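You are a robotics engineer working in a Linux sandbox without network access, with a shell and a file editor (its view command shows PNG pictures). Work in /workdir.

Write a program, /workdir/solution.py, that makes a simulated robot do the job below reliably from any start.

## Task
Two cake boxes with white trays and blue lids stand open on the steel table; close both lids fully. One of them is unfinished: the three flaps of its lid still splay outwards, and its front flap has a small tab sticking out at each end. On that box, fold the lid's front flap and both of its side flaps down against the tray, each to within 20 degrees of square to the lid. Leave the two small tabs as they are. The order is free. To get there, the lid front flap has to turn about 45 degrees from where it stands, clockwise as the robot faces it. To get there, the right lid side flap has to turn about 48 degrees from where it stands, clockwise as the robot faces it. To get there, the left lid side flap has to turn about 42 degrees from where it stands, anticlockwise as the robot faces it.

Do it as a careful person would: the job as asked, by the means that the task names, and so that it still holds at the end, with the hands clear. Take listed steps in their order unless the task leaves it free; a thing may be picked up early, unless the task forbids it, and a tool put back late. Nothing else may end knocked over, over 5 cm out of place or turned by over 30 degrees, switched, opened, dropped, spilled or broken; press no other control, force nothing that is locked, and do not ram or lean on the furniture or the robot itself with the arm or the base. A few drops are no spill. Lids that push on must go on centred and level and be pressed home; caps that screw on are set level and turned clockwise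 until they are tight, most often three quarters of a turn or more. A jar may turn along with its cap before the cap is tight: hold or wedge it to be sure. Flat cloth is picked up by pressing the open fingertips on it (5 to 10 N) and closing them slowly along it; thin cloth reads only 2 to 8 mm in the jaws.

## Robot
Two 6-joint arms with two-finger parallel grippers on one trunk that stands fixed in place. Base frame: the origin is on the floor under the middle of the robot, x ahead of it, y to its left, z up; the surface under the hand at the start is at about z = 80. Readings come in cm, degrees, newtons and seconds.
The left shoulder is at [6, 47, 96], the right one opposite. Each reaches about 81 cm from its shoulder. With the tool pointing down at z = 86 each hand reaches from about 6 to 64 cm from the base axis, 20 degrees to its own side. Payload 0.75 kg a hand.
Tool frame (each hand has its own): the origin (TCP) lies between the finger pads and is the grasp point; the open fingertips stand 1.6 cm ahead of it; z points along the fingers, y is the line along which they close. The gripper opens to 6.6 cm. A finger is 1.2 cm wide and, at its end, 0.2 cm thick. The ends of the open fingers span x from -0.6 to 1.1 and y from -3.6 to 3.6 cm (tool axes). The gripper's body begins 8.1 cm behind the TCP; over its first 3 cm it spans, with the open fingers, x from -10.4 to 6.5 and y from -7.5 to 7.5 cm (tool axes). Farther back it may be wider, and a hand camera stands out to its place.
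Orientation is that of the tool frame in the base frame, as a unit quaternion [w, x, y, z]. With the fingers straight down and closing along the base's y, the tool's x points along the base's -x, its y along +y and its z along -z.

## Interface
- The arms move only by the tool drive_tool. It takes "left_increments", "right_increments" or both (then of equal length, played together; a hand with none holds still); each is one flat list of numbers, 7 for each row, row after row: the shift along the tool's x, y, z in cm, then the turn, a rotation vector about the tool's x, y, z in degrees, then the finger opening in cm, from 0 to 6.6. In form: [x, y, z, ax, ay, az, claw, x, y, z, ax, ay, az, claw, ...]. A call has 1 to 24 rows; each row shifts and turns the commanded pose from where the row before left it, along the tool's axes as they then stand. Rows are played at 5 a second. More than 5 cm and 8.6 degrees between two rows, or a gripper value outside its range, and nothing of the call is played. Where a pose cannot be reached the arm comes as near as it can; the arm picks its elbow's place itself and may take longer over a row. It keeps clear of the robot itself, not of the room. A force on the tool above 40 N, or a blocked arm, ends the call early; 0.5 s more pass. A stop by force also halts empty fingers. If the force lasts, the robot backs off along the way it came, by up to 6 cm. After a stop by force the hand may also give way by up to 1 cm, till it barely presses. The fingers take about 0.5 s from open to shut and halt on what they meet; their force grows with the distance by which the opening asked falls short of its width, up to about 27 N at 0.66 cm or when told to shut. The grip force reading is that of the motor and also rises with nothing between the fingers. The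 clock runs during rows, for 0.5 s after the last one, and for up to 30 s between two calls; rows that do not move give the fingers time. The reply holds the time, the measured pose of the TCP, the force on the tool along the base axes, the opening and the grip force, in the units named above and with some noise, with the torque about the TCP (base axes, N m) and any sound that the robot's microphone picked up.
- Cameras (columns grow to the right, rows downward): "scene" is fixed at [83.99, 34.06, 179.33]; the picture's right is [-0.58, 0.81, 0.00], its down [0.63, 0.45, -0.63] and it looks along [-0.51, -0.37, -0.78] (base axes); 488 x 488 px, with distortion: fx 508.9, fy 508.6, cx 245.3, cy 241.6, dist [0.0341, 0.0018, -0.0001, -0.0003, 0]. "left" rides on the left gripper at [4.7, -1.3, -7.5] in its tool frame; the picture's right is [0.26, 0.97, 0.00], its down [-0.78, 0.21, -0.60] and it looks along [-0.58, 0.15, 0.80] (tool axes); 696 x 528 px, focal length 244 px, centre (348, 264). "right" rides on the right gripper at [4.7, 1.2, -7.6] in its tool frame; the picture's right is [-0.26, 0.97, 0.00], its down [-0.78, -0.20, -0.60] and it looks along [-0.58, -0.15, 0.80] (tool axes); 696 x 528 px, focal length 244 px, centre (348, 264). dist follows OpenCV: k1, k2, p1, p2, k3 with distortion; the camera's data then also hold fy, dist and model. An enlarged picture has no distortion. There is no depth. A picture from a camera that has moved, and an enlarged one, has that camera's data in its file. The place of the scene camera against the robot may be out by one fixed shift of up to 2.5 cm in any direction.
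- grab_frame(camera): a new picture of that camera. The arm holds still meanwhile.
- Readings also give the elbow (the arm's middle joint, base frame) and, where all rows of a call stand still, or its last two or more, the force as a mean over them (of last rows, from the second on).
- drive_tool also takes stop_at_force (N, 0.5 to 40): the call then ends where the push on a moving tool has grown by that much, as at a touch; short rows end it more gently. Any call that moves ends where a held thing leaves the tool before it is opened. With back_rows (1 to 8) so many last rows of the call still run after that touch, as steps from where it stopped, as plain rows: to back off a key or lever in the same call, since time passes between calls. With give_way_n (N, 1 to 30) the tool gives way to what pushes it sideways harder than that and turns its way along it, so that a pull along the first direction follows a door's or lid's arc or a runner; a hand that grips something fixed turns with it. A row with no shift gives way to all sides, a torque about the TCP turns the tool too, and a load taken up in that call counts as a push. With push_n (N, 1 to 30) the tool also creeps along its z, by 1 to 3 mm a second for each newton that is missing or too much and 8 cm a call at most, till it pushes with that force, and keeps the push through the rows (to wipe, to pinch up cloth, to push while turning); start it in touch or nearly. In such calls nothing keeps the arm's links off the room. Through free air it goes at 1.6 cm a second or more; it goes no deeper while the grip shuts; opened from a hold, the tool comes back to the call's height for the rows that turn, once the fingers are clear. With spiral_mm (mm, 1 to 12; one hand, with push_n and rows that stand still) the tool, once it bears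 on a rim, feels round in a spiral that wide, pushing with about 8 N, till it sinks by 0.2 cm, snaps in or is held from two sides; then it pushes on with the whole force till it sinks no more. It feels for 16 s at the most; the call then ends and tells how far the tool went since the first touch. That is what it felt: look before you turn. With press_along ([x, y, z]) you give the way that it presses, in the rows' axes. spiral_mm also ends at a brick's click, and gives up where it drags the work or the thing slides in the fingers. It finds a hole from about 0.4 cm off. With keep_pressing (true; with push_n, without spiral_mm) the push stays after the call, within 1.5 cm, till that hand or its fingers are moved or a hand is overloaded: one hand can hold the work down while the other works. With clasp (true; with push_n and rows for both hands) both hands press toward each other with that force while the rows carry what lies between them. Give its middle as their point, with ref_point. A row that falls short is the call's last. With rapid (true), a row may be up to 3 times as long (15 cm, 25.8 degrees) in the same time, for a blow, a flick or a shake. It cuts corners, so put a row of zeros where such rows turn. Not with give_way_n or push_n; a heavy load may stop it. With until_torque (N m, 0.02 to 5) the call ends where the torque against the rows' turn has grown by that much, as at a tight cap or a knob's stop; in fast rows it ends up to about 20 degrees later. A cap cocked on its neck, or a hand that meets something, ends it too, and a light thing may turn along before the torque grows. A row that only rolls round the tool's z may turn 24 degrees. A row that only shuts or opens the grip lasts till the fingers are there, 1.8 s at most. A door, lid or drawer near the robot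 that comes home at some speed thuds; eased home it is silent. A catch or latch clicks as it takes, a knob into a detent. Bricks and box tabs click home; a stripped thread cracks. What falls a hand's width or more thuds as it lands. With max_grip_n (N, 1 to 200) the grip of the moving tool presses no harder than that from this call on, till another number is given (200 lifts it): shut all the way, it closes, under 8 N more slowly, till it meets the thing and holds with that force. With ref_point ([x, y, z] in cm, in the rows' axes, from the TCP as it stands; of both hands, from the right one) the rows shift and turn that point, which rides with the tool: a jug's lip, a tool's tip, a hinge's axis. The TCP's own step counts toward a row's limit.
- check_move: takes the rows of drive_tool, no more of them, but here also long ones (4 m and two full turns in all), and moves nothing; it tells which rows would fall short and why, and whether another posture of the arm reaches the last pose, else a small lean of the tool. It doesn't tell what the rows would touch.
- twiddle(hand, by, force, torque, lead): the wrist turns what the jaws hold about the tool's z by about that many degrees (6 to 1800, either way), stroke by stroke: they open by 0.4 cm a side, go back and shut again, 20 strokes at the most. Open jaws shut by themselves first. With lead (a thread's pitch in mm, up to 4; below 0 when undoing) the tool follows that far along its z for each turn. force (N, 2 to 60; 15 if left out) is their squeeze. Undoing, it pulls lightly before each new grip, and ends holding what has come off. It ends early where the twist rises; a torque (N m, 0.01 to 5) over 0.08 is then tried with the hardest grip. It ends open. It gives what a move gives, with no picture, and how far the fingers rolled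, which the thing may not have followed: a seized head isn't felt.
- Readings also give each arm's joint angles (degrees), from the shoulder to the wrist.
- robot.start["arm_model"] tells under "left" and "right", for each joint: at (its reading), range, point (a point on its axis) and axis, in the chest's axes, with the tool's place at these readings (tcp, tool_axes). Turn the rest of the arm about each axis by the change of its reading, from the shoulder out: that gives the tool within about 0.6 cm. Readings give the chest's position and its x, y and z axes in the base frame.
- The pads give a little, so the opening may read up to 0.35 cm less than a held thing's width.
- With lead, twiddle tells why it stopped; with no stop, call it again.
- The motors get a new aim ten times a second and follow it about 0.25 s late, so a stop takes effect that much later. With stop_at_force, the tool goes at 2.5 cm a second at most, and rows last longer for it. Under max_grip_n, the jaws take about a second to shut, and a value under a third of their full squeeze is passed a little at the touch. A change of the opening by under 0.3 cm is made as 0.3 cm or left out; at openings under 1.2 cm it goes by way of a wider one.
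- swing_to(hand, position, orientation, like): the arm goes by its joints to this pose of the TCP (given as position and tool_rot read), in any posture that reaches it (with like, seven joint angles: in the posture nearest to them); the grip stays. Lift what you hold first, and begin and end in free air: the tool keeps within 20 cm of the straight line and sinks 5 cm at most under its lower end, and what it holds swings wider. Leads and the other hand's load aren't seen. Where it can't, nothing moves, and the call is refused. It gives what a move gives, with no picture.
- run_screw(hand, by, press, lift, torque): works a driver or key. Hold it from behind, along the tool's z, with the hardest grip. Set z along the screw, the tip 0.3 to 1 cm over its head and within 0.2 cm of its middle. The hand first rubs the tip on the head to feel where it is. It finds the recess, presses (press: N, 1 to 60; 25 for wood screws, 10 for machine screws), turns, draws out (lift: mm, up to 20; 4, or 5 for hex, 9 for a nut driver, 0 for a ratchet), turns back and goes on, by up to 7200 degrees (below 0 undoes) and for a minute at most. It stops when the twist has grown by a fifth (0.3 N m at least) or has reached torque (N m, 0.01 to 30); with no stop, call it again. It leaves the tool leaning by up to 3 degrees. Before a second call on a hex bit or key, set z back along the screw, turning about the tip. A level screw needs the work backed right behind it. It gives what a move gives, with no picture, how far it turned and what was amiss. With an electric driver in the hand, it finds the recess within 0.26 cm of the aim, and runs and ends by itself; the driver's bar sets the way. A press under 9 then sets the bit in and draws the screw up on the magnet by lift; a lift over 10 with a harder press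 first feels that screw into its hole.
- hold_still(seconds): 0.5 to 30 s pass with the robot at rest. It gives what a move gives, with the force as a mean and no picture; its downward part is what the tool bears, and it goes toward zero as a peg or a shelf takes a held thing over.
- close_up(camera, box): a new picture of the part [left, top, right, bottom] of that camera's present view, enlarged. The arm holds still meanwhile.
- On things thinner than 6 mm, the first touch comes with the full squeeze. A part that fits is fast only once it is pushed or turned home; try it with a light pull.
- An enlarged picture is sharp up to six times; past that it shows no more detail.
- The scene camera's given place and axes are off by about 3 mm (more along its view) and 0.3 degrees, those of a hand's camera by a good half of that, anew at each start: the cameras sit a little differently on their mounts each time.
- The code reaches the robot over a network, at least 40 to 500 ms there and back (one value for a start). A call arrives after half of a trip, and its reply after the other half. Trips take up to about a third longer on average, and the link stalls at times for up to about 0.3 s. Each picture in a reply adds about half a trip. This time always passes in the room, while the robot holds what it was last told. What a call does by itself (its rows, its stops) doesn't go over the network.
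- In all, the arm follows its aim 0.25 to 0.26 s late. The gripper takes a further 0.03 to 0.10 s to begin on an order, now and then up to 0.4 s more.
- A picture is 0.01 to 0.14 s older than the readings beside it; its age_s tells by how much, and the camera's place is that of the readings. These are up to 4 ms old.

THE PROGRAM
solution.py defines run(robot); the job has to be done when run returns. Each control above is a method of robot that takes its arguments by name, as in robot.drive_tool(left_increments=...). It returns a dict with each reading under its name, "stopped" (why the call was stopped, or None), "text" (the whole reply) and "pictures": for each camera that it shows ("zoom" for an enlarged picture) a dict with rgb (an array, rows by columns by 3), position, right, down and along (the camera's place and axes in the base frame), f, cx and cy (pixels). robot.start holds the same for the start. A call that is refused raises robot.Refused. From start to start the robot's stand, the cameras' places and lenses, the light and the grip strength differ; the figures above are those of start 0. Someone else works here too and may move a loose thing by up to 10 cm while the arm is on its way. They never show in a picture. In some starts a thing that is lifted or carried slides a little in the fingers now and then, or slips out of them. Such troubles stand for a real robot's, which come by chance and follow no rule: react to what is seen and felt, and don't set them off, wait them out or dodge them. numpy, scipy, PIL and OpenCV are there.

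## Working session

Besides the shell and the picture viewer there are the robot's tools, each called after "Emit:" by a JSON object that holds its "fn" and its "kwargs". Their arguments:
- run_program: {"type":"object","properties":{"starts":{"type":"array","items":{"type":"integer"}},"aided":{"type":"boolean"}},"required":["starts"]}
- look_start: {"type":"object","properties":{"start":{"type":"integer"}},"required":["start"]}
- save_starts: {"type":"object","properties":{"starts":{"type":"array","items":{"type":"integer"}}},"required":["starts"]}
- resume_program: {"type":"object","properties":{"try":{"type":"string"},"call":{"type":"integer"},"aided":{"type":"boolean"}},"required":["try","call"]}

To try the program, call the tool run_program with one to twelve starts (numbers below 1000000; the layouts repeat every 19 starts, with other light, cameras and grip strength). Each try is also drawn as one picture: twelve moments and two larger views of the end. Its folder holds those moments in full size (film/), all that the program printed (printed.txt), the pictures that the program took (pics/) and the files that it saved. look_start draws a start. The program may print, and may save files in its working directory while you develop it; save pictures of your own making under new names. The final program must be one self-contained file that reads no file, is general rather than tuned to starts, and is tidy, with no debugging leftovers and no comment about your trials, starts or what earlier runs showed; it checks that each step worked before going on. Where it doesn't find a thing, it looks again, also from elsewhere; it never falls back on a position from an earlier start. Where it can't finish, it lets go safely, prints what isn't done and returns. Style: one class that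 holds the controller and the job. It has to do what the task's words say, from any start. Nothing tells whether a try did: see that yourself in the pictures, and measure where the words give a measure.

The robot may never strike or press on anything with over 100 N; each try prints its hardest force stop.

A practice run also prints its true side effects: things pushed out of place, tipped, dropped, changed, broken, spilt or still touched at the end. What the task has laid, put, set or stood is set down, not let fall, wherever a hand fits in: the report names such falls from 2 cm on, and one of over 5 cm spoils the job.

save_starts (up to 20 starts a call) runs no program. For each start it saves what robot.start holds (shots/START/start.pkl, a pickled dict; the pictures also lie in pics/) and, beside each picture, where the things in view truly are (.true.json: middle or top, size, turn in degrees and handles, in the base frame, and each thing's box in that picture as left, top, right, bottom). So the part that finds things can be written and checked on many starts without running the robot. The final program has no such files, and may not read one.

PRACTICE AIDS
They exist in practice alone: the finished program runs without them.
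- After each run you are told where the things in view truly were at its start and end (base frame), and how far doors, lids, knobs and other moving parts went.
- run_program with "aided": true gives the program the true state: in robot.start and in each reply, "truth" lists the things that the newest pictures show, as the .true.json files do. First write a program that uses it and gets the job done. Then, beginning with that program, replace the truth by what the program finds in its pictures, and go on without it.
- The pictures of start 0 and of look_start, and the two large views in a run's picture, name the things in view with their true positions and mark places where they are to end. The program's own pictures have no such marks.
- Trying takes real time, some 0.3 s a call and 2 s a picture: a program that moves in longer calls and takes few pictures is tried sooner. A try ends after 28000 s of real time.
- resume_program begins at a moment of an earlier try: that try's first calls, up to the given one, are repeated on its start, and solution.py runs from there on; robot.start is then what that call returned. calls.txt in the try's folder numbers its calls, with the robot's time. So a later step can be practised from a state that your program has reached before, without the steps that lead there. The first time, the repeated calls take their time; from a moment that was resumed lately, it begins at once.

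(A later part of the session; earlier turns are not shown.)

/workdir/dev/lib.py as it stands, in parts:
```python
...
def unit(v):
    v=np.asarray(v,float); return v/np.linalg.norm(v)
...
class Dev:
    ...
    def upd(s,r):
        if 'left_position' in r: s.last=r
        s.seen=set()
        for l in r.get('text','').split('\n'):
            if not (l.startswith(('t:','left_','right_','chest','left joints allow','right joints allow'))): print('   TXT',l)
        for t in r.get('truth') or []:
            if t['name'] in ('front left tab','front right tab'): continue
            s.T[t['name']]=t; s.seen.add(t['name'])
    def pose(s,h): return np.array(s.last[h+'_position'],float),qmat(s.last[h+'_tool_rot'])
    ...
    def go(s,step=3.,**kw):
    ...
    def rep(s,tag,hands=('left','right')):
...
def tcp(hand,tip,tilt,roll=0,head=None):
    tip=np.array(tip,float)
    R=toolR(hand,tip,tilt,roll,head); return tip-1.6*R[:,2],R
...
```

Emit:
{"fn": "run_program", "kwargs": {"starts": [0,19], "aided": true}}

```text
start 0: the program ran to its end; ended at 84 s after 63 calls; force stops 0; side effects: none; picture: runs/005_start0/film.png
truly, at the start (base frame, cm): box lid middle [43.0, 19.0, 97.5], turned to 59.6 degrees (shut 0.0, open 110.0); lid middle [58.6, -13.0, 93.8], turned to 53.1 degrees (shut 90.0, open 0.0); lid front flap middle [47.2, -13.0, 99.1], turned to 45.0 degrees (shut 90.0, open 0.0); right lid side flap middle [57.2, -25.7, 92.0], turned to 42.0 degrees (shut 90.0, open 0.0); left lid side flap middle [57.1, -0.6, 91.8], turned to 48.0 degrees (shut 90.0, open 0.0); right lid tab middle [47.1, -26.1, 99.1], turned to 0.0 degrees (shut 90.0, open 0.0); left lid tab middle [47.1, 0.1, 99.1], turned to 0.0 degrees (shut 90.0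, open 0.0); front wall flap middle [47.2, -13.0, 83.9], turned to 90.0 degrees (shut 90.0, open 0.0); front right tab middle [50.6, -22.7, 83.9], turned to 90.0 degrees (shut 90.0, open 0.0); front left tab middle [58.3, 39.9, 80.1], turned to 0.0 degrees (shut 90.0, open 0.0); front left tab middle [58.4, 39.0, 80.1], turned to 0.0 degrees (shut 90.0, open 0.0); front right tab middle [61.7, 51.1, 80.5], turned to -0.0 degrees (shut 90.0, open 0.0); front right tab middle [61.5, 50.9, 80.1], turned to 0.0 degrees (shut 90.0, open 0.0); front right tab middle [61.4, 50.6, 80.1], turned to 0.0 degrees (shut 90.0, open 0.0); front right tab middle [61.7, 50.0, 80.0], turned to 0.0 degrees (shut 90.0, open 0.0); right wall flap middle [57.0, -22.8, 83.9], turned to 90.0 degrees (shut 90.0, open 0.0)
truly, at the end (base frame, cm): box lid middle [43.0, 19.0, 97.5], turned to 59.6 degrees (shut 0.0, open 110.0); lid middle [58.6, -13.0, 93.8], turned to 53.1 degrees (shut 90.0, open 0.0); lid front flap middle [47.2, -13.0, 99.1], turned to 45.0 degrees (shut 90.0, open 0.0); right lid side flap middle [57.2, -25.7, 92.0], turned to 42.0 degrees (shut 90.0, open 0.0); left lid side flap middle [57.1, -0.6, 91.8], turned to 48.0 degrees (shut 90.0, open 0.0); right lid tab middle [47.1, -26.1, 99.1], turned to 0.0 degrees (shut 90.0, open 0.0); left lid tab middle [47.1, 0.1, 99.1], turned to 0.0 degrees (shut 90.0, open 0.0); cake box middle [41.0, 19.0, 84.0], turned -90.0 degrees; front right tab middle [58.4, 12.8, 80.1], turned to 0.0 degrees (shut 90.0, open 0.0); front wall flap middle [58.4, 25.9, 80.1], turned to 0.0 degrees (shut 90.0, open 0.0); right wall flap middle [57.0, -22.8, 83.9], turned to 90.0 degrees (shut 90.0, open 0.0); front right tab middle [58.3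, 11.7, 80.0], turned to 0.0 degrees (shut 90.0, open 0.0); left wall flap middle [57.0, -3.2, 83.9], turned to 90.0 degrees (shut 90.0, open 0.0); front left tab middle [58.4, 39.0, 80.1], turned to 0.0 degrees (shut 90.0, open 0.0); back left tab middle [63.3, -3.3, 83.9], turned to 90.0 degrees (shut 90.0, open 0.0); front left tab middle [58.3, 39.9, 80.1], turned to 0.0 degrees (shut 90.0, open 0.0)
truly, parts that move: box lid turns from 0 (shut) to 110 (open) degrees: 59.6 at the start, 59.6 to 59.6 on the way, 59.6 at the end; lid turns from 90 (shut) to 0 (open) degrees: 53.1 at the start, 53.1 to 53.1 on the way, 53.1 at the end; lid front flap turns from 90 (shut) to 0 (open) degrees: 45 at the start, 45 to 45 on the way, 45 at the end; right lid side flap turns from 90 (shut) to 0 (open) degrees: 42 at the start, 42 to 42 on the way, 42 at the end; left lid side flap turns from 90 (shut) to 0 (open) degrees: 48 at the start, 48 to 48 on the way, 48 at the end; right lid tab turns from 90 (shut) to 0 (open) degrees: 0 at the start, 0 to 0 on the way, 0 at the end; left lid tab turns from 90 (shut) to 0 (open) degrees: 0 at the start, 0 to 0 on the way, 0 at the end; front wall flap turns from 90 (shut) to 0 (open) degrees: 90 at the start, 0 to 90 on the way, 0 at the end
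  8.1  15.5 -28.8] lag [-0.11  0.3  -0.23 -0.11 -0.46  0.28] kin [ 0.01 -0.04  0.07  0.35 -0.01 -0.4 ] [-0.22 -0.15 -0.  ]
small r [  2.2  10.2 116.9  -7.    6.6  27.4] lag [-0.13  0.19  0.52 -3.1  -0.61  2.36] kin [ 0.06  0.01  0.   -0.61 -0.06  0.65] [0.14 0.2  0.34]
big l [ -3.7 -13.5 119.2   0.3  37.8  -5.3] lag [ 0.29 -0.6   0.07 -0.16  0.29  0.49] kin [ 0.05 -0.07  0.07 -0.14 -0.05  0.08] [ 0.17  0.18 -0.3 ]
big r [  1.3 -17.3 117.8   1.3  44.4   4.1] lag [ 0.44 -1.27 -0.64 -1.42  0.21  0.63] kin [-0.02 -0.01  0.07  0.13 -0.04 -0.09] [ 0.03  0.05 -1.25]
small l [ -3.8 -13.4 119.1   0.4  37.8  -5.6] lag [ 0.2   0.83 -0.76 -0.3  -0.32  0.6 ] kin [-0.05 -0.06  0.01  0.18  0.   -0.19] [-0.51  0.04 -0.03]
small r [  0.5 -18.5 117.8   2.   45.5   2.7] lag [ 0.35 -1.31 -0.14 -1.21 -0.02  0.66] kin [-0.01 -0.04  0.   -0.04 -0.07  0.06] [ 0.17  0.08 -0.95]
small l [ -3.9 -12.  118.2   0.5  37.3  -5.8] lag [-0.04  1.   -1.02  0.17 -0.23 -0.04] kin [ 0.02 -0.09  0.15 -0.11 -0.11  0.2 ] [-0.6  -0.04 -0.06]
small r [ -0.5 -19.8 117.8   2.7  46.2   1.5] lag [ 0.34 -1.32  0.24 -1.11  0.17  0.47] kin [ 0.07  0.    0.03 -0.09 -0.09  0.19] [ 0.37  0.05 -0.63]
small l [ -4.2 -10.4 117.1   0.8  36.8  -6.2] lag [ 0.03  0.94 -0.94  0.04 -0.25  0.22] kin [-0.01 -0.09  0.11 -0.02 -0.06 -0.09] [-0.57 -0.01 -0.04]
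small r [ -1.6 -21.  118.1   3.7  47.1   0. ] lag [ 0.48 -1.33  0.34 -1.18  0.05  0.62] kin [ 0.06 -0.03 -0.01 -0.25  0.04  0.25] [ 0.38 -0.01 -0.56]
   TXT left hand out of reach, approached as far as the arm can: row 10 (row 10: the arm is stretched; short by 0.9 cm and 1.0 degrees)
t: 84.3
left_position: [47.36, 20.14, 113.58]
left_tool_rot: [0.043, 0.28, 0.959, -0.009]
left_contact_force: [-5.4, 4.1, -2.2]
left_ft_torque: [-0.2, -0.24, -0.01]
left_grip_width: 0.0
left_grip_force: 20.6
left_joint angles: [33.2, 39.6, 0.0, 13.2, -0.6, 122.3, 0.2]
left_elbow: [25.8, 34.01, 115.31]
left hand out of reach, approached as far as the arm can: row 10 (row 10: the arm is stretched; short by 0.9 cm and 1.0 degrees)
right_position: [42.17, -47.14, 106.22]
right_tool_rot: [0.308, 0.028, 0.951, 0.025]
right_contact_force: [11.3, 2.0, 0.1]
right_ft_torque: [-0.08, -0.4, -0.08]
right_grip_width: 0.0
right_grip_force: 20.8
right_joint angles: [-1.7, -21.2, 0.0, 118.3, 3.7, 47.2, 0.0]
right_elbow: [0.72, -46.8, 126.1]
left joints allow a turn about the tool's z of: [170.0, -170.0]
chest position: [0.01, -0.0, 96.01]
chest axes: [[1.0, 0.0, 0.0], [0.0, 1.0, 0.0], [0.0, 0.0, 1.0]]

start 19: the program ran to its end; ended at 83 s after 63 calls; force stops 0; side effects: none; picture: runs/005_start19/film.png
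truly, at the start (base frame, cm): box lid middle [43.0, 19.0, 97.5], turned to 59.6 degrees (shut 0.0, open 110.0); lid middle [58.6, -13.0, 93.8], turned to 53.1 degrees (shut 90.0, open 0.0); lid front flap middle [47.2, -13.0, 99.1], turned to 45.0 degrees (shut 90.0, open 0.0); right lid side flap middle [57.2, -25.7, 92.0], turned to 42.0 degrees (shut 90.0, open 0.0); left lid side flap middle [57.1, -0.6, 91.8], turned to 48.0 degrees (shut 90.0, open 0.0); right lid tab middle [47.1, -26.1, 99.1], turned to 0.0 degrees (shut 90.0, open 0.0); left lid tab middle [47.1, 0.1, 99.1], turned to 0.0 degrees (shut 90.0, open 0.0); cake box middle [41.0, 19.0, 84.0], turned -90.0 degrees; front wall flap middle [47.2, -13.0, 83.9], turned to 90.0 degrees (shut 90.0, open 0.0); front right tab middle [50.6, -22.7, 83.9], turned to 90.0 degrees (shut 90.0, open 0.0); right wall flap middle [57.0, -22.8, 83.9], turned to 90.0 degrees (shut 90.0, open 0.0); left wall flap middle [57.0, -3.2, 83.9], turned to 90.0 degrees (shut 90.0, open 0.0); half folded box middle [57.0, -13.0, 80.0], turned -90.0 degrees
truly, at the end (base frame, cm): box lid middle [43.0, 19.0, 97.5], turned to 59.6 degrees (shut 0.0, open 110.0); lid middle [58.6, -13.0, 93.8], turned to 53.1 degrees (shut 90.0, open 0.0); lid front flap middle [47.2, -13.0, 99.1], turned to 45.0 degrees (shut 90.0, open 0.0); right lid side flap middle [57.2, -25.7, 92.0], turned to 42.0 degrees (shut 90.0, open 0.0); left lid side flap middle [57.1, -0.6, 91.8], turned to 48.0 degrees (shut 90.0, open 0.0); right lid tab middle [47.1, -26.1, 99.1], turned to 0.0 degrees (shut 90.0, open 0.0); left lid tab middle [47.1, 0.1, 99.1], turned to 0.0 degrees (shut 90.0, open 0.0); cake box middle [41.0, 19.0, 84.0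], turned -90.0 degrees; right wall flap middle [57.0, -22.8, 83.9], turned to 90.0 degrees (shut 90.0, open 0.0); front right tab middle [58.4, 12.8, 80.1], turned to 0.0 degrees (shut 90.0, open 0.0); front wall flap middle [58.4, 25.9, 80.1], turned to 0.0 degrees (shut 90.0, open 0.0); front right tab middle [58.3, 11.7, 80.0], turned to 0.0 degrees (shut 90.0, open 0.0); left wall flap middle [57.0, -3.2, 83.9], turned to 90.0 degrees (shut 90.0, open 0.0); front wall flap middle [47.2, -13.0, 83.9], turned to 90.0 degrees (shut 90.0, open 0.0); back left tab middle [63.3, -3.3, 83.9], turned to 90.0 degrees (shut 90.0, open 0.0); front left tab middle [58.4, 39.0, 80.1], turned to 0.0 degrees (shut 90.0, open 0.0)
truly, parts that move: box lid turns from 0 (shut) to 110 (open) degrees: 59.6 at the start, 59.6 to 59.6 on the way, 59.6 at the end; lid turns from 90 (shut) to 0 (open) degrees: 53.1 at the start, 53.1 to 53.1 on the way, 53.1 at the end; lid front flap turns from 90 (shut) to 0 (open) degrees: 45 at the start, 45 to 45 on the way, 45 at the end; right lid side flap turns from 90 (shut) to 0 (open) degrees: 42 at the start, 42 to 42 on the way, 42 at the end; left lid side flap turns from 90 (shut) to 0 (open) degrees: 48 at the start, 48 to 48 on the way, 48 at the end; right lid tab turns from 90 (shut) to 0 (open) degrees: 0 at the start, 0 to 0 on the way, 0 at the end; left lid tab turns from 90 (shut) to 0 (open) degrees: 0 at the start, 0 to 0 on the way, 0 at the end; front wall flap turns from 90 (shut) to 0 (open) degrees: 90 at the start, 0 to 90 on the way, 0 at the end
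.   15.1 -31.7] lag [ 0.19  0.42 -1.2  -3.44 -0.09  2.59] kin [-0.01  0.09 -0.02 -0.19  0.04  0.15] [-0.58 -0.18 -0.44]
small r [  2.3  10.4 117.   -7.5   6.5  28.2] lag [-0.14  0.02  0.33 -3.33 -0.45  2.31] kin [-0.03  0.01  0.04  0.12 -0.1  -0.1 ] [0.06 0.22 0.11]
big l [ -4.1 -12.6 118.8   2.1  37.9  -6.2] lag [ 0.71 -1.56  0.54 -1.98  0.06  1.38] kin [ 0.02  0.04 -0.05 -0.12  0.07  0.06] [ 0.42  0.1  -0.67]
big r [  1.5 -17.3 118.3   1.1  43.9   4.7] lag [ 0.27 -1.18 -1.13 -1.18  0.75  0.11] kin [-0.05 -0.05  0.01  0.09 -0.09 -0.17] [-0.02  0.1  -1.43]
small l [ -4.2 -12.7 118.8   2.2  37.9  -6.5] lag [ 0.54  0.05 -0.46 -1.72 -0.32  1.17] kin [ 0.    0.08 -0.04 -0.19 -0.1   0.1 ] [-0.29 -0.01 -0.35]
small r [  0.9 -18.7 118.2   1.6  45.    3.5] lag [ 0.02 -1.13 -0.59 -0.91  0.37  0.07] kin [-0.08  0.03  0.01  0.05  0.02 -0.15] [ 0.08  0.21 -1.08]
small l [ -4.4 -11.3 118.1   2.3  37.2  -6.8] lag [ 0.55  0.29 -0.86 -1.91 -0.3   1.32] kin [-0.09 -0.02  0.03  0.18  0.06 -0.18] [-0.47 -0.05 -0.45]
small r [ -0.3 -19.9 118.3   2.5  45.9   2. ] lag [ 0.16 -1.16 -0.26 -0.92  0.41  0.09] kin [ 0.05 -0.   -0.02 -0.07 -0.04  0.07] [ 0.23  0.12 -0.84]
small l [ -4.7  -9.9 117.1   2.7  36.8  -7.4] lag [ 0.48  0.33 -0.93 -1.67 -0.26  1.12] kin [ 0.03  0.07  0.04 -0.19 -0.04  0.19] [-0.5  -0.04 -0.46]
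small r [ -1.1 -21.4 118.5   3.1  46.8   0.9] lag [ 0.06 -0.95 -0.15 -0.8   0.44 -0.08] kin [-0.01  0.05  0.03 -0.02 -0.07  0.06] [ 0.25  0.16 -0.6 ]
   TXT left hand out of reach, approached as far as the arm can: row 10 (row 10: the arm is stretched; short by 0.6 cm and 1.0 degrees)
t: 83.4
left_position: [47.22, 19.99, 113.28]
left_tool_rot: [0.036, 0.281, 0.959, -0.018]
left_contact_force: [-12.2, 8.2, -7.8]
left_ft_torque: [-0.12, -0.01, -0.01]
left_grip_width: 0.0
left_grip_force: 25.4
left_joint angles: [32.9, 38.0, 0.0, 17.0, 0.9, 120.6, 0.6]
left_elbow: [25.38, 34.4, 116.02]
left hand out of reach, approached as far as the arm can: row 10 (row 10: the arm is stretched; short by 0.6 cm and 1.0 degrees)
right_position: [42.03, -46.93, 106.18]
right_tool_rot: [0.309, 0.029, 0.95, 0.024]
right_contact_force: [10.2, 0.2, -0.8]
right_ft_torque: [-0.06, -0.4, -0.09]
right_grip_width: 0.0
right_grip_force: 25.7
right_joint angles: [-1.2, -21.5, 0.0, 118.7, 3.2, 47.0, 0.8]
right_elbow: [0.5, -46.91, 126.08]
left joints allow a turn about the tool's z of: [170.0, -170.0]
chest position: [-0.01, -0.0, 96.0]
chest axes: [[1.0, 0.0, 0.0], [0.0, 1.0, 0.0], [0.0, 0.0, 1.0]]
```

```bash
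cd /workdir; ls runs/005_start0; cat > dev/an1.py <<'E'
import pickle,numpy as np,sys
import matplotlib; matplotlib.use('Agg')
import matplotlib.pyplot as plt
fig,ax=plt.subplots(4,6,figsize=(20,11))
for k,run in enumerate(('005_start0','005_start19')):
    import glob
    log=pickle.load(open(glob.glob(f'runs/{run}/**/log.pkl',recursive=True)[0],'rb'))
    for m,h in enumerate(('left','right')):
        L=[l for l in log if l[1]==h]
        qc=np.degrees([l[2] for l in L]); qm=np.degrees([l[3] for l in L])
        tag=[l[0] for l in L]
        for j in range(6):
            dq=np.diff(qc[:,j]); lag=(qc-qm)[1:,j]
            col=['r' if t in('big','c') else 'b' if t=='small' else 'g' for t in tag[1:]]
            ax[2*k+m,j].scatter(np.arcsinh(dq),lag,c=col,s=10); ax[2*k+m,j].set_title(f'{run} {h} j{j}'); ax[2*k+m,j].grid()
plt.tight_layout(); plt.savefig('m.png',dpi=80)
E
python3 dev/an1.py; head -40 runs/005_start0/printed.txt
```

```text
calls.txt
film
film.png
log.pkl
pics
printed.txt
solution.py
start l [  0.1  -2.3  78.6  -0.1 104.3   0.1] lag [0. 0. 0. 0. 0. 0.] kin [-0.03 -0.02  0.07 -0.02 -0.04  0.01] [0. 0. 0.]
start r [ 49.4   3.9  70.3   0.  106.3  49.3] lag [0. 0. 0. 0. 0. 0.] kin [ 0.07  0.01  0.01 -0.    0.08  0.12] [0. 0. 0.]
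c l [ -1.5 -14.3  87.7   0.   87.3   0.2] lag [-0.29 -0.76  0.34  0.05 -0.24 -0.34] kin [ 0.1  -0.04  0.11 -0.05 -0.06  0.1 ] [ 0.26 -0.14 -0.26]
c r [  3.3 -22.7 101.1   0.8  82.7  -0.6] lag [ 0.58 -0.99  0.23 -0.84 -0.23  0.69] kin [-0.07 -0.06  0.08  0.04 -0.09 -0.13] [ 0.28  0.01 -0.39]
big l [  1.1   7.7 116.3  -0.8  17.5 -12.8] lag [-0.04  0.74  0.28  0.49 -0.65 -0.74] kin [-0.05 -0.04  0.01  0.26  0.01 -0.22] [0.03 0.01 0.65]
big r [  6.6 -23.7 122.    1.4  43.4  12.6] lag [ 0.55  0.28 -0.15 -1.49  0.03  1.16] kin [-0.07 -0.06 -0.06  0.11  0.12 -0.06] [-0.09  0.01  0.07]
wait l [  1.1   7.8 116.4  -1.   17.2 -12.6] lag [-0.06  0.63  0.02  0.74 -0.18 -0.86] kin [-0.04 -0.04  0.16  0.21 -0.16 -0.3 ] [0.01 0.02 0.5 ]
wait r [  6.6 -23.7 122.1   1.4  43.4  12.6] lag [ 0.36  0.22 -0.23 -1.14  0.04  0.69] kin [ 0.12 -0.01 -0.08 -0.24  0.1   0.42] [-0.11  0.04 -0.02]
small l [  2.    7.8 117.1  -3.   16.6  -9.9] lag [ 0.1   0.43  0.48  0.51 -0.54 -0.6 ] kin [-0.02 -0.01  0.01  0.03  0.   -0.1 ] [0.17 0.14 0.54]
small r [  4.7 -23.7 122.2   3.2  43.4   9.9] lag [ 0.38  0.17 -0.25 -1.35  0.19  0.94] kin [ 0.04 -0.08  0.08 -0.06 -0.14  0.04] [-0.07  0.08 -0.03]
small l [  3.1   7.8 118.2  -5.8  15.9  -6.4] lag [ 0.07  0.24  0.33  0.64 -0.47 -0.75] kin [ 0.    0.02  0.02  0.02 -0.12  0.01] [0.09 0.13 0.31]
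small r [  2.7 -23.7 122.4   5.1  43.4   6.9] lag [ 0.43  0.11 -0.23 -1.43  0.07  1.03] kin [ 0.01 -0.08  0.05 -0.12 -0.06  0.11] [-0.07  0.07 -0.06]
small l [  4.3   7.8 119.   -9.   15.2  -2.4] lag [ 0.08  0.16  0.44  0.54 -0.51 -0.64] kin [-0.09 -0.01  0.03  0.31 -0.08 -0.29] [0.15 0.13 0.31]
small r [  0.7 -23.7 122.5   7.   43.3   3.9] lag [ 0.52  0.06 -0.1  -1.7  -0.08  1.37] kin [-0.06 -0.04 -0.03  0.03  0.2  -0.08] [-0.05  0.08 -0.01]
big l [ 2.  11.4 79.2 -0.5 68.4 22.4] lag [-0.12  0.55 -0.91  0.45  0.62  0.11] kin [-0.04 -0.05  0.11  0.07 -0.14 -0.02] [-0.19  0.05 -0.04]
big r [  0.    3.6 103.4   1.6  52.1 -23.3] lag [ 0.43  0.75 -1.31 -1.49  0.74  0.49] kin [ 0.08  0.    0.1  -0.13 -0.18  0.23] [-0.41  0.08 -0.15]
small l [ 1.6 11.5 78.8 -0.1 69.5 22.4] lag [-0.03 -0.51 -0.28  0.18  0.18 -0.2 ] kin [-0.04 -0.02  0.    0.06  0.01 -0.04] [ 0.06  0.03 -0.59]
small r [ -0.5   4.3 103.2   1.7  51.8 -24.3] lag [ 0.22  0.47 -0.3  -1.3  -0.35  0.77] kin [ 0.01  0.04 -0.07 -0.08  0.1   0.01] [-0.27  0.19  0.14]
small l [ 1.4 11.5 78.8  0.  70.3 22.2] lag [-0.21 -1.37 -0.29  0.33  0.33 -0.37] kin [ 0.02 -0.07  0.1  -0.07 -0.11  0.  ] [ 0.25 -0.07 -1.31]
small r [ -1.3   4.8 103.3   2.   50.8 -25.3] lag [ 0.25  0.47  0.08 -1.28 -0.36  0.83] kin [ 0.02  0.03  0.07 -0.03  0.02 -0.  ] [-0.08  0.16  0.37]
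small l [ 1.1 10.6 78.8  0.1 71.1 21.9] lag [-0.29 -1.31 -0.32  0.38  0.41 -0.46] kin [ 0.08 -0.12  0.16 -0.11 -0.13  0.05] [ 0.27 -0.12 -1.25]
small r [ -2.    5.3 103.9   2.4  49.8 -26.3] lag [ 0.13  0.56  0.07 -1.12 -0.31  0.53] kin [ 0.06 -0.05  0.06 -0.22 -0.12  0.32] [-0.06  0.2   0.44]
big l [ -2.6   4.  100.6   0.1  41.3  11.5] lag [ 0.04 -1.47  0.67 -0.25 -0.88  0.08] kin [-0.02  0.01  0.06  0.16  0.   -0.25] [ 0.18 -0.01 -0.94]
big r [ -2.1  -8.6 114.4   2.   40.1 -13.5] lag [ 0.9  -1.58  0.27 -2.09 -0.4   2.27] kin [-0.04  0.02  0.03  0.08  0.05 -0.19] [ 0.17 -0.18 -1.02]
small l [ -2.6   2.9 101.    0.1  41.4  11.4] lag [ 0.13 -1.6   0.66 -0.19 -0.14 -0.01] kin [ 0.02  0.03 -0.04 -0.    0.07  0.13] [ 0.4   0.08 -0.89]
small r [ -2.5  -8.8 114.    2.2  40.5 -13.8] lag [ 0.48 -0.63 -1.13 -1.66  0.37  1.37] kin [ 0.02 -0.03  0.14  0.12 -0.14 -0.12] [-0.28  0.04 -1.17]
small l [ -2.5   1.7 101.4   0.1  42.1  11.6] lag [ 0.16 -1.56  0.46 -0.26  0.13  0.17] kin [ 0.01  0.02 -0.   -0.05  0.03 -0.07] [ 0.41  0.09 -0.93]
small r [ -3.1  -8.8 112.1   2.8  41.6 -14.7] lag [ 0.41  0.05 -0.81 -1.48  0.13  1.07] kin [-0.04  0.01  0.02 -0.03 -0.    0.02] [-0.28  0.05 -0.5 ]
small l [ -2.4   0.6 101.5   0.   43.1  11.7] lag [ 0.21 -1.57  0.56 -0.46  0.05  0.32] kin [-0.01 -0.04  0.01  0.14  0.07 -0.13] [ 0.44  0.08 -0.87]
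small r [ -3.8  -8.4 110.3   3.3  42.6 -15.7] lag [ 0.35  0.5  -0.85 -1.34  0.19  0.93] kin [ 0.   -0.1   0.12 -0.09 -0.05  0.18] [-0.34  0.07 -0.18]
big l [  0.2   8.3  98.4   0.   50.6 -19.6] lag [ 0.18  0.51 -0.76 -0.02  0.43 -0.4 ] kin [-0.02  0.01  0.1  -0.   -0.06  0.01] [-0.24  0.14 -0.01]
big r [-0.8 11.7 86.7  1.  59.2 18.8] lag [ 0.53  0.76 -1.37 -0.98  0.66  0.96] kin [ 0.06 -0.07  0.19 -0.   -0.25  0.14] [-0.4  -0.16 -0.15]
small l [  1.1   8.8  97.8  -0.2  50.9 -19.1] lag [ 0.35  0.43 -0.73 -0.34  0.25  0.52] kin [ 0.02  0.02  0.08 -0.03 -0.01 -0.04] [-0.27  0.2  -0.08]
small r [-1.4 12.6 85.2  1.5 59.9 18.4] lag [ 0.22  0.39 -0.96 -1.1   0.3   0.44] kin [ 0.04  0.04 -0.03  0.02  0.09 -0.01] [-0.31  0.15 -0.24]
small l [  2.3   9.2  97.1  -0.9  51.3 -17.7] lag [ 0.25  0.56 -0.66 -0.15  0.06  0.33] kin [ 0.02 -0.06  0.08 -0.05 -0.04  0.1 ] [-0.3   0.18  0.05]
small r [-2.3 13.4 83.7  2.  60.7 17.4] lag [ 0.29  0.32 -0.89 -1.22  0.32  0.41] kin [-0.04 -0.01  0.03  0.04 -0.03 -0.  ] [-0.26  0.13 -0.25]
small l [  3.4   9.7  96.4  -1.4  51.6 -16.4] lag [ 0.22  0.55 -0.56 -0.15 -0.15  0.42] kin [ 0.03 -0.06  0.01 -0.08  0.07  0.04] [-0.32  0.16  0.08]
small r [-3.1 14.1 82.2  2.3 61.5 16.5] lag [ 0.18  0.32 -0.87 -1.16  0.27  0.28] kin [-0.03 -0.01  0.09  0.06 -0.04  0.02] [-0.26  0.21 -0.24]
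big l [ -4.2   7.7 105.9  -0.1  44.8  -5. ] lag [-0.09 -1.16  0.21 -0.01 -0.04  0.18] kin [ 0.02 -0.06  0.05  0.11 -0.08 -0.04] [ 0.08 -0.06 -0.78]
big r [  1.2  -6.6 124.4   1.3  40.9   3.8] lag [ 0.67 -1.38  0.17 -1.26 -0.22  0.87] kin [ 0.05 -0.06  0.14 -0.03 -0.02  0.1 ] [-0.01 -0.14 -0.8 ]Traceback (most recent call last):
  File "/workdir/dev/an1.py", line 2, in <module>
    import matplotlib; matplotlib.use('Agg')
    ^^^^^^^^^^^^^^^^^
ModuleNotFoundError: No module named 'matplotlib'
```

```bash
cd /workdir; cat > dev/an1.py <<'E'
import pickle,numpy as np,sys
np.set_printoptions(precision=2,suppress=True,linewidth=200)
for k,run in enumerate(('005_start0','005_start19')):
    log=pickle.load(open(f'runs/{run}/log.pkl','rb'))
    for m,h in enumerate(('left','right')):
        L=[l for l in log if l[1]==h]
        qc=np.degrees([l[2] for l in L]); qm=np.degrees([l[3] for l in L])
        tag=np.array([l[0] for l in L])[1:]
        print(run,h)
        for j in range(6):
            dq=np.diff(qm[:,j]); lag=(qc-qm)[1:,j]
            o=f'  j{j}'
            for t in ('big','small'):
                up=lag[(dq>0.3)&(tag==t)]; dn=lag[(dq<-0.3)&(tag==t)]
                if len(up) and len(dn): o+=f' | {t}: up {up.mean():.2f}±{up.std():.2f} dn {dn.mean():.2f}±{dn.std():.2f} half {(up.mean()-dn.mean())/2:.2f} mid {(up.mean()+dn.mean())/2:.2f}'
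            print(o)
E
python3 dev/an1.py; python3 -c "
import cv2,scipy,numpy,sys;print(cv2.__version__,scipy.__version__,numpy.__version__,sys.version)"
```

```text
005_start0 left
  j0 | big: up 0.09±0.14 dn -0.07±0.12 half 0.08 mid 0.01 | small: up 0.20±0.09 dn -0.13±0.12 half 0.17 mid 0.04
  j1 | big: up 0.62±0.09 dn -1.12±0.24 half 0.87 mid -0.25 | small: up 0.57±0.21 dn -1.26±0.23 half 0.91 mid -0.34
  j2 | big: up 0.25±0.34 dn -0.85±0.09 half 0.55 mid -0.30 | small: up 0.35±0.13 dn -0.59±0.23 half 0.47 mid -0.12
  j3 | big: up 0.10±0.26 dn 0.35±0.41 half -0.13 mid 0.22 | small: up 0.41±0.53 dn 0.07±0.33 half 0.17 mid 0.24
  j4 | big: up 0.40±0.13 dn -0.47±0.32 half 0.44 mid -0.03 | small: up 0.09±0.27 dn -0.34±0.19 half 0.21 mid -0.12
  j5 | big: up 0.22±0.21 dn -0.63±0.52 half 0.42 mid -0.21 | small: up 0.07±0.42 dn -0.40±0.62 half 0.23 mid -0.17
005_start0 right
  j0 | big: up 0.49±0.20 dn 0.19±0.23 half 0.15 mid 0.34 | small: up 0.39±0.28 dn 0.33±0.11 half 0.03 mid 0.36
  j1 | big: up 0.59±0.21 dn -1.18±0.65 half 0.88 mid -0.29 | small: up 0.46±0.09 dn -1.37±0.36 half 0.92 mid -0.46
  j2 | big: up 0.09±0.40 dn -1.17±0.15 half 0.63 mid -0.54 | small: up 0.25±0.14 dn -0.86±0.19 half 0.55 mid -0.31
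  j3 | big: up -1.61±0.53 dn -0.95±0.54 half -0.33 mid -1.28 | small: up -1.22±0.26 dn -1.00±2.02 half -0.11 mid -1.11
  j4 | big: up 0.43±0.33 dn -0.27±0.27 half 0.35 mid 0.08 | small: up 0.23±0.20 dn -0.40±0.15 half 0.31 mid -0.09
  j5 | big: up 1.53±0.53 dn 0.53±0.75 half 0.50 mid 1.03 | small: up 0.62±2.05 dn 0.69±0.33 half -0.04 mid 0.66
005_start19 left
  j0 | big: up 0.52±0.15 dn 0.46±0.27 half 0.03 mid 0.49 | small: up 0.52±0.25 dn 0.36±0.16 half 0.08 mid 0.44
  j1 | big: up 0.54±0.13 dn -1.35±0.20 half 0.94 mid -0.40 | small: up 0.28±0.32 dn -1.42±0.17 half 0.85 mid -0.57
  j2 | big: up -0.02±0.43 dn -1.16±0.36 half 0.57 mid -0.59 | small: up 0.10±0.18 dn -0.96±0.23 half 0.53 mid -0.43
  j3 | big: up -2.08±0.59 dn -2.21±1.21 half 0.06 mid -2.15 | small: up -2.42±0.87 dn -1.91±0.93 half -0.25 mid -2.17
  j4 | big: up 0.37±0.32 dn -0.41±0.37 half 0.39 mid -0.02 | small: up 0.26±0.22 dn -0.28±0.28 half 0.27 mid -0.01
  j5 | big: up 1.41±0.52 dn 1.30±1.08 half 0.06 mid 1.35 | small: up 1.32±0.94 dn 1.63±0.90 half -0.16 mid 1.47
005_start19 right
  j0 | big: up 0.38±0.36 dn 0.10±0.22 half 0.14 mid 0.24 | small: up 0.33±0.27 dn 0.20±0.17 half 0.06 mid 0.27
  j1 | big: up 0.51±0.15 dn -1.27±0.76 half 0.89 mid -0.38 | small: up 0.41±0.07 dn -1.30±0.29 half 0.85 mid -0.45
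  j2 | big: up 0.13±0.60 dn -0.91±0.18 half 0.52 mid -0.39 | small: up 0.29±0.19 dn -0.78±0.21 half 0.54 mid -0.25
  j3 | big: up -1.44±0.61 dn -1.51±0.55 half 0.03 mid -1.47 | small: up -1.79±1.82 dn -2.00±0.82 half 0.10 mid -1.89
  j4 | big: up 0.54±0.22 dn -0.39±0.29 half 0.47 mid 0.07 | small: up 0.29±0.17 dn -0.33±0.17 half 0.31 mid -0.02
  j5 | big: up 1.07±0.52 dn 0.65±0.62 half 0.21 mid 0.86 | small: up 1.31±0.67 dn 1.18±1.80 half 0.06 mid 1.25
4.12.0 1.16.1 2.3.5 3.13.15 (main, Aug  5 2026, 12:25:43) [GCC 15.3.0]
```

```bash
cd /workdir; cat >> dev/lib.py <<'E'
def proj(cam,P):
    d=np.atleast_2d(P)-cam['position']; z=d@cam['along']
    return np.c_[cam['cx']+cam['f']*(d@cam['right'])/z,cam['cy']+cam['f']*(d@cam['down'])/z]
E
cat > dev/e4.py <<'E'
import pickle
def run(robot):
    d=Dev(robot)
    d.grip={'left':0.,'right':0.}
    cam=robot.start['pictures']['scene']
    d.go(right=[tcp('right',[30,-45,112],10)],left=[tcp('left',[40,40,118],40)])
    tip=np.array([46,-2,122.])
    out=[]
    v=unit(tip+[-4,6,0]-cam['position'])
    z=unit(np.cross(v,[0,0,1])); z=z if z[0]>0 else -z
    for k,(name,g) in enumerate((('x',0.),('y',0.),('x',6.6))):
        if name=='x': x=v; y=np.cross(z,x)
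        else: y=v; x=np.cross(y,z)
        if x[2]>0: x=-x;y=-y
        R=np.c_[x,y,z]; d.grip['left']=g
        d.go(left=[(tip-1.6*z,R)]); d.upd(robot.hold_still(seconds=1)); d.rep(name)
        p,R=d.pose('left')
        c=proj(cam,p-7*R[:,2])[0]
        r=robot.close_up(camera='scene',box=[float(c[0]-100),float(c[1]-100),float(c[0]+100),float(c[1]+100)])
        out.append((p,R,r['pictures']['zoom']))
        robot.grab_frame(camera='left')
    pickle.dump(out,open('log.pkl','wb'))
E
cat dev/lib.py dev/e4.py > solution.py
```

```text
(no output)
```

Emit:
{"fn": "run_program", "kwargs": {"starts": [0], "aided": true}}

```text
start 0: the program ran to its end; ended at 21 s after 13 calls; force stops 0; side effects: none; picture: runs/006_start0/film.png
truly, at the start (base frame, cm): box lid middle [43.0, 19.0, 97.5], turned to 59.6 degrees (shut 0.0, open 110.0); lid middle [58.6, -13.0, 93.8], turned to 53.1 degrees (shut 90.0, open 0.0); lid front flap middle [47.2, -13.0, 99.1], turned to 45.0 degrees (shut 90.0, open 0.0); right lid side flap middle [57.2, -25.7, 92.0], turned to 42.0 degrees (shut 90.0, open 0.0); left lid side flap middle [57.1, -0.6, 91.8], turned to 48.0 degrees (shut 90.0, open 0.0); right lid tab middle [47.1, -26.1, 99.1], turned to 0.0 degrees (shut 90.0, open 0.0); left lid tab middle [47.1, 0.1, 99.1], turned to 0.0 degrees (shut 90.0, open 0.0); front wall flap middle [47.2, -13.0, 83.9], turned to 90.0 degrees (shut 90.0, open 0.0); front right tab middle [50.6, -22.7, 83.9], turned to 90.0 degrees (shut 90.0, open 0.0); front left tab middle [58.3, 39.9, 80.1], turned to 0.0 degrees (shut 90.0, open 0.0); front left tab middle [58.4, 39.0, 80.1], turned to 0.0 degrees (shut 90.0, open 0.0); front right tab middle [61.7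, 51.1, 80.5], turned to -0.0 degrees (shut 90.0, open 0.0); front right tab middle [61.5, 50.9, 80.1], turned to 0.0 degrees (shut 90.0, open 0.0); front right tab middle [61.4, 50.6, 80.1], turned to 0.0 degrees (shut 90.0, open 0.0); front right tab middle [61.7, 50.0, 80.0], turned to 0.0 degrees (shut 90.0, open 0.0); right wall flap middle [57.0, -22.8, 83.9], turned to 90.0 degrees (shut 90.0, open 0.0)
truly, at the end (base frame, cm): box lid middle [43.0, 19.0, 97.5], turned to 59.6 degrees (shut 0.0, open 110.0); lid middle [58.6, -13.0, 93.8], turned to 53.1 degrees (shut 90.0, open 0.0); lid front flap middle [47.2, -13.0, 99.1], turned to 45.0 degrees (shut 90.0, open 0.0); right lid side flap middle [57.2, -25.7, 92.0], turned to 42.0 degrees (shut 90.0, open 0.0); left lid side flap middle [57.1, -0.6, 91.8], turned to 48.0 degrees (shut 90.0, open 0.0); left lid tab middle [47.1, 0.1, 99.1], turned to 0.0 degrees (shut 90.0, open 0.0); right lid tab middle [47.1, -26.1, 99.1], turned to 0.0 degrees (shut 90.0, open 0.0); front left tab middle [50.6, -3.3, 83.9], turned to 90.0 degrees (shut 90.0, open 0.0); front wall flap middle [47.2, -13.0, 83.9], turned to 90.0 degrees (shut 90.0, open 0.0); left wall flap middle [57.0, -3.2, 83.9], turned to 90.0 degrees (shut 90.0, open 0.0); front right tab middle [50.6, -22.7, 83.9], turned to 90.0 degrees (shut 90.0, open 0.0); cake box middle [41.0, 19.0, 84.0], turned -90.0 degrees; half folded box middle [57.0, -13.0, 80.0], turned -90.0 degrees
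truly, parts that move: box lid turns from 0 (shut) to 110 (open) degrees: 59.6 at the start, 59.6 to 59.6 on the way, 59.6 at the end; lid turns from 90 (shut) to 0 (open) degrees: 53.1 at the start, 53.1 to 53.1 on the way, 53.1 at the end; lid front flap turns from 90 (shut) to 0 (open) degrees: 45 at the start, 45 to 45 on the way, 45 at the end; right lid side flap turns from 90 (shut) to 0 (open) degrees: 42 at the start, 42 to 42 on the way, 42 at the end; left lid side flap turns from 90 (shut) to 0 (open) degrees: 48 at the start, 48 to 48 on the way, 48 at the end; right lid tab turns from 90 (shut) to 0 (open) degrees: 0 at the start, 0 to 0 on the way, 0 at the end; left lid tab turns from 90 (shut) to 0 (open) degrees: 0 at the start, 0 to 0 on the way, 0 at the end; front wall flap turns from 90 (shut) to 0 (open) degrees: 90 at the start, 90 to 90 on the way, 90 at the end
x t=8.1 | l p[ 44.9   -0.86 121.84] err[-0.17 -0.16 -0.16] a0.7 F[-3.6  4.8  1.3] | r p[ 29.9  -45.09 113.36] err[ 0.18 -0.07 -0.22] a1.1 F[8.  1.7 5.4]
       BL=59.6 L=53.1 F=45.0 R=42.0 Lf=48.0 rt=0.0 lt=0.0 box lid@[50.8, 19.0, 88.0] ax[0.0, 1.0, 0.0] lid@[66.7, -13.0, 88.0] ax[0.0, -1.0, 0.0]
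y t=14.2 | l p[ 44.96  -0.83 121.89] err[-0.11 -0.13 -0.11] a9.1 F[0.4 3.5 0.8] | r p[ 29.88 -45.11 113.35] err[ 0.16 -0.09 -0.23] a1.1 F[ 1.1 -1.4 -0.4]
       BL=59.6 L=53.1 F=45.0 R=42.0 Lf=48.0 rt=0.0 lt=0.0 box lid@[50.8, 19.0, 88.0] ax[0.0, 1.0, 0.0] lid@[66.7, -13.0, 88.0] ax[0.0, -1.0, 0.0]
x t=20.1 | l p[ 44.94  -0.84 121.85] err[-0.13 -0.14 -0.15] a7.5 F[ 1.4 -1.9  0.9] | r p[ 29.87 -45.1  113.34] err[ 0.15 -0.08 -0.24] a1.1 F[ 0.6 -1.1  0.3]
       BL=59.6 L=53.1 F=45.0 R=42.0 Lf=48.0 rt=0.0 lt=0.0 box lid@[50.8, 19.0, 88.0] ax[0.0, 1.0, 0.0] lid@[66.7, -13.0, 88.0] ax[0.0, -1.0, 0.0]
```

```bash
cd /workdir; cat > dev/an2.py <<'E'
import pickle,cv2,sys
sys.path.insert(0,'dev')
from lib import *
L=pickle.load(open('runs/006_start0/log.pkl','rb'))
ims=[]
for k,(p,R,c) in enumerate(L):
    ax=1 if k!=1 else 0
    S=28
    zz,aa=np.meshgrid(np.arange(-22,4,1/S),np.arange(-13,13,1/S))
    P=p+zz.reshape(-1,1)*R[:,2]+aa.reshape(-1,1)*R[:,ax]
    uv=proj(c,P).astype(np.float32)
    im=cv2.remap(c['rgb'],uv[:,0].reshape(zz.shape),uv[:,1].reshape(zz.shape),cv2.INTER_LINEAR)
    im=(255*(im/255.)**0.5).astype(np.uint8)[:,:,::-1].copy()
    for z in range(-22,4,2):
        x=int((z+22)*S); cv2.line(im,(x,0),(x,im.shape[0]),(0,200,0) if z else (0,0,255),1); cv2.putText(im,str(z),(x+2,12),0,0.45,(0,0,255))
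    for a in range(-12,13,2):
        y=int((a+13)*S); cv2.line(im,(0,y),(im.shape[1],y),(0,200,0) if a else (0,0,255),1); cv2.putText(im,'xy'[ax]+str(a),(2,y-2),0,0.45,(0,0,255))
    ims.append(im)
cv2.imwrite('m.png',np.hstack(ims))
E
python3 dev/an2.py
```

```text
(no output)
```

View /workdir/m.png

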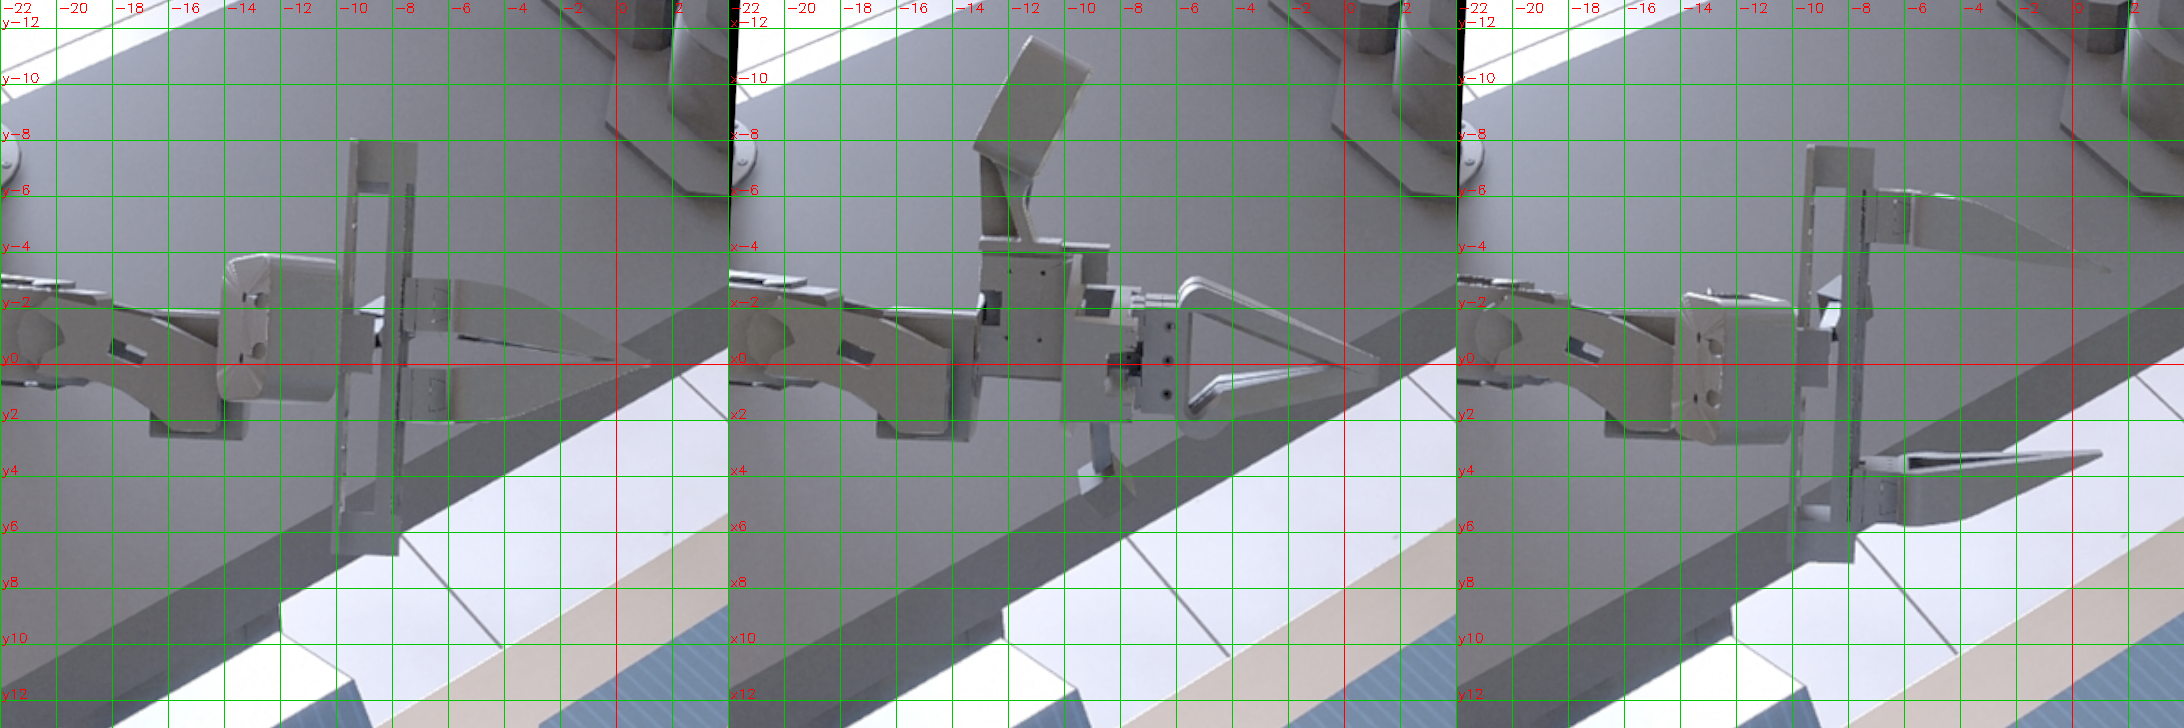

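```bash
cd /workdir; cat > dev/an3.py <<'E'
import pickle,cv2,sys,json
sys.path.insert(0,'dev')
from lib import *
def load(f):
    c=json.load(open(f+'.json')); c={k:(np.array(v) if isinstance(v,list) else v) for k,v in c.items()}
    c['rgb']=cv2.imread(f+'.png'); return c
def rect(c,o,e1,e2,r1,r2,S=25):
    aa,bb=np.meshgrid(np.arange(*r1,1/S),np.arange(*r2,1/S))
    P=o+aa.reshape(-1,1)*e1+bb.reshape(-1,1)*e2
    uv=proj(c,P).astype(np.float32)
    im=cv2.remap(c['rgb'],uv[:,0].reshape(aa.shape),uv[:,1].reshape(aa.shape),cv2.INTER_CUBIC)
    im=(255*(im/255.)**0.7).astype(np.uint8)
    for z in range(r1[0],r1[1],2):
        x=int((z-r1[0])*S); cv2.line(im,(x,0),(x,im.shape[0]),(0,200,0) if z else (0,0,255),1); cv2.putText(im,str(z),(x+2,12),0,0.45,(0,0,255))
    for a in range(r2[0],r2[1],2):
        y=int((a-r2[0])*S); cv2.line(im,(0,y),(im.shape[1],y),(0,200,0) if a else (0,0,255),1); cv2.putText(im,str(a),(2,y-2),0,0.45,(0,0,255))
    return im
c=load('runs/002_start0/pics/001_zoom'); c2=load('runs/002_start0/pics/002_zoom')
def d(a): a=np.radians(a); return np.array([-np.cos(a),0,np.sin(a)])
Y=np.array([0,1.,0])
h=np.array([66.7,-13,88]); W=np.zeros((1100,2100,3),np.uint8)
def put(im,x,y): W[y:y+im.shape[0],x:x+im.shape[1]]=im
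put(rect(c,h,Y,d(36),(-12,12),(-2,22)),0,0)
put(rect(c,h+19.9*d(36),Y,d(36-45),(-20,20),(-2,10)),0,620)
n=np.cross(d(36),Y); n=n if n[2]>0 else -n
put(rect(c,h+10.1*Y,Y*np.cos(np.radians(48))-n*np.sin(np.radians(48)),d(36),(-2,10),(-2,22)),620,0)
h2=np.array([50.8,19,88])
put(rect(c2,h2,Y,d(59.6),(-12,12),(-2,22)),940,0)
put(rect(c2,h2+20.1*d(59.6),Y,d(59.6-90),(-12,12),(-2,10)),1020,620)
put(rect(c2,h2,Y,np.array([0,0,-1.]),(-10,12),(-2,10)),1550,0)
cv2.imwrite('m.png',W)
E
python3 dev/an3.py
```

```text
(no output)
```

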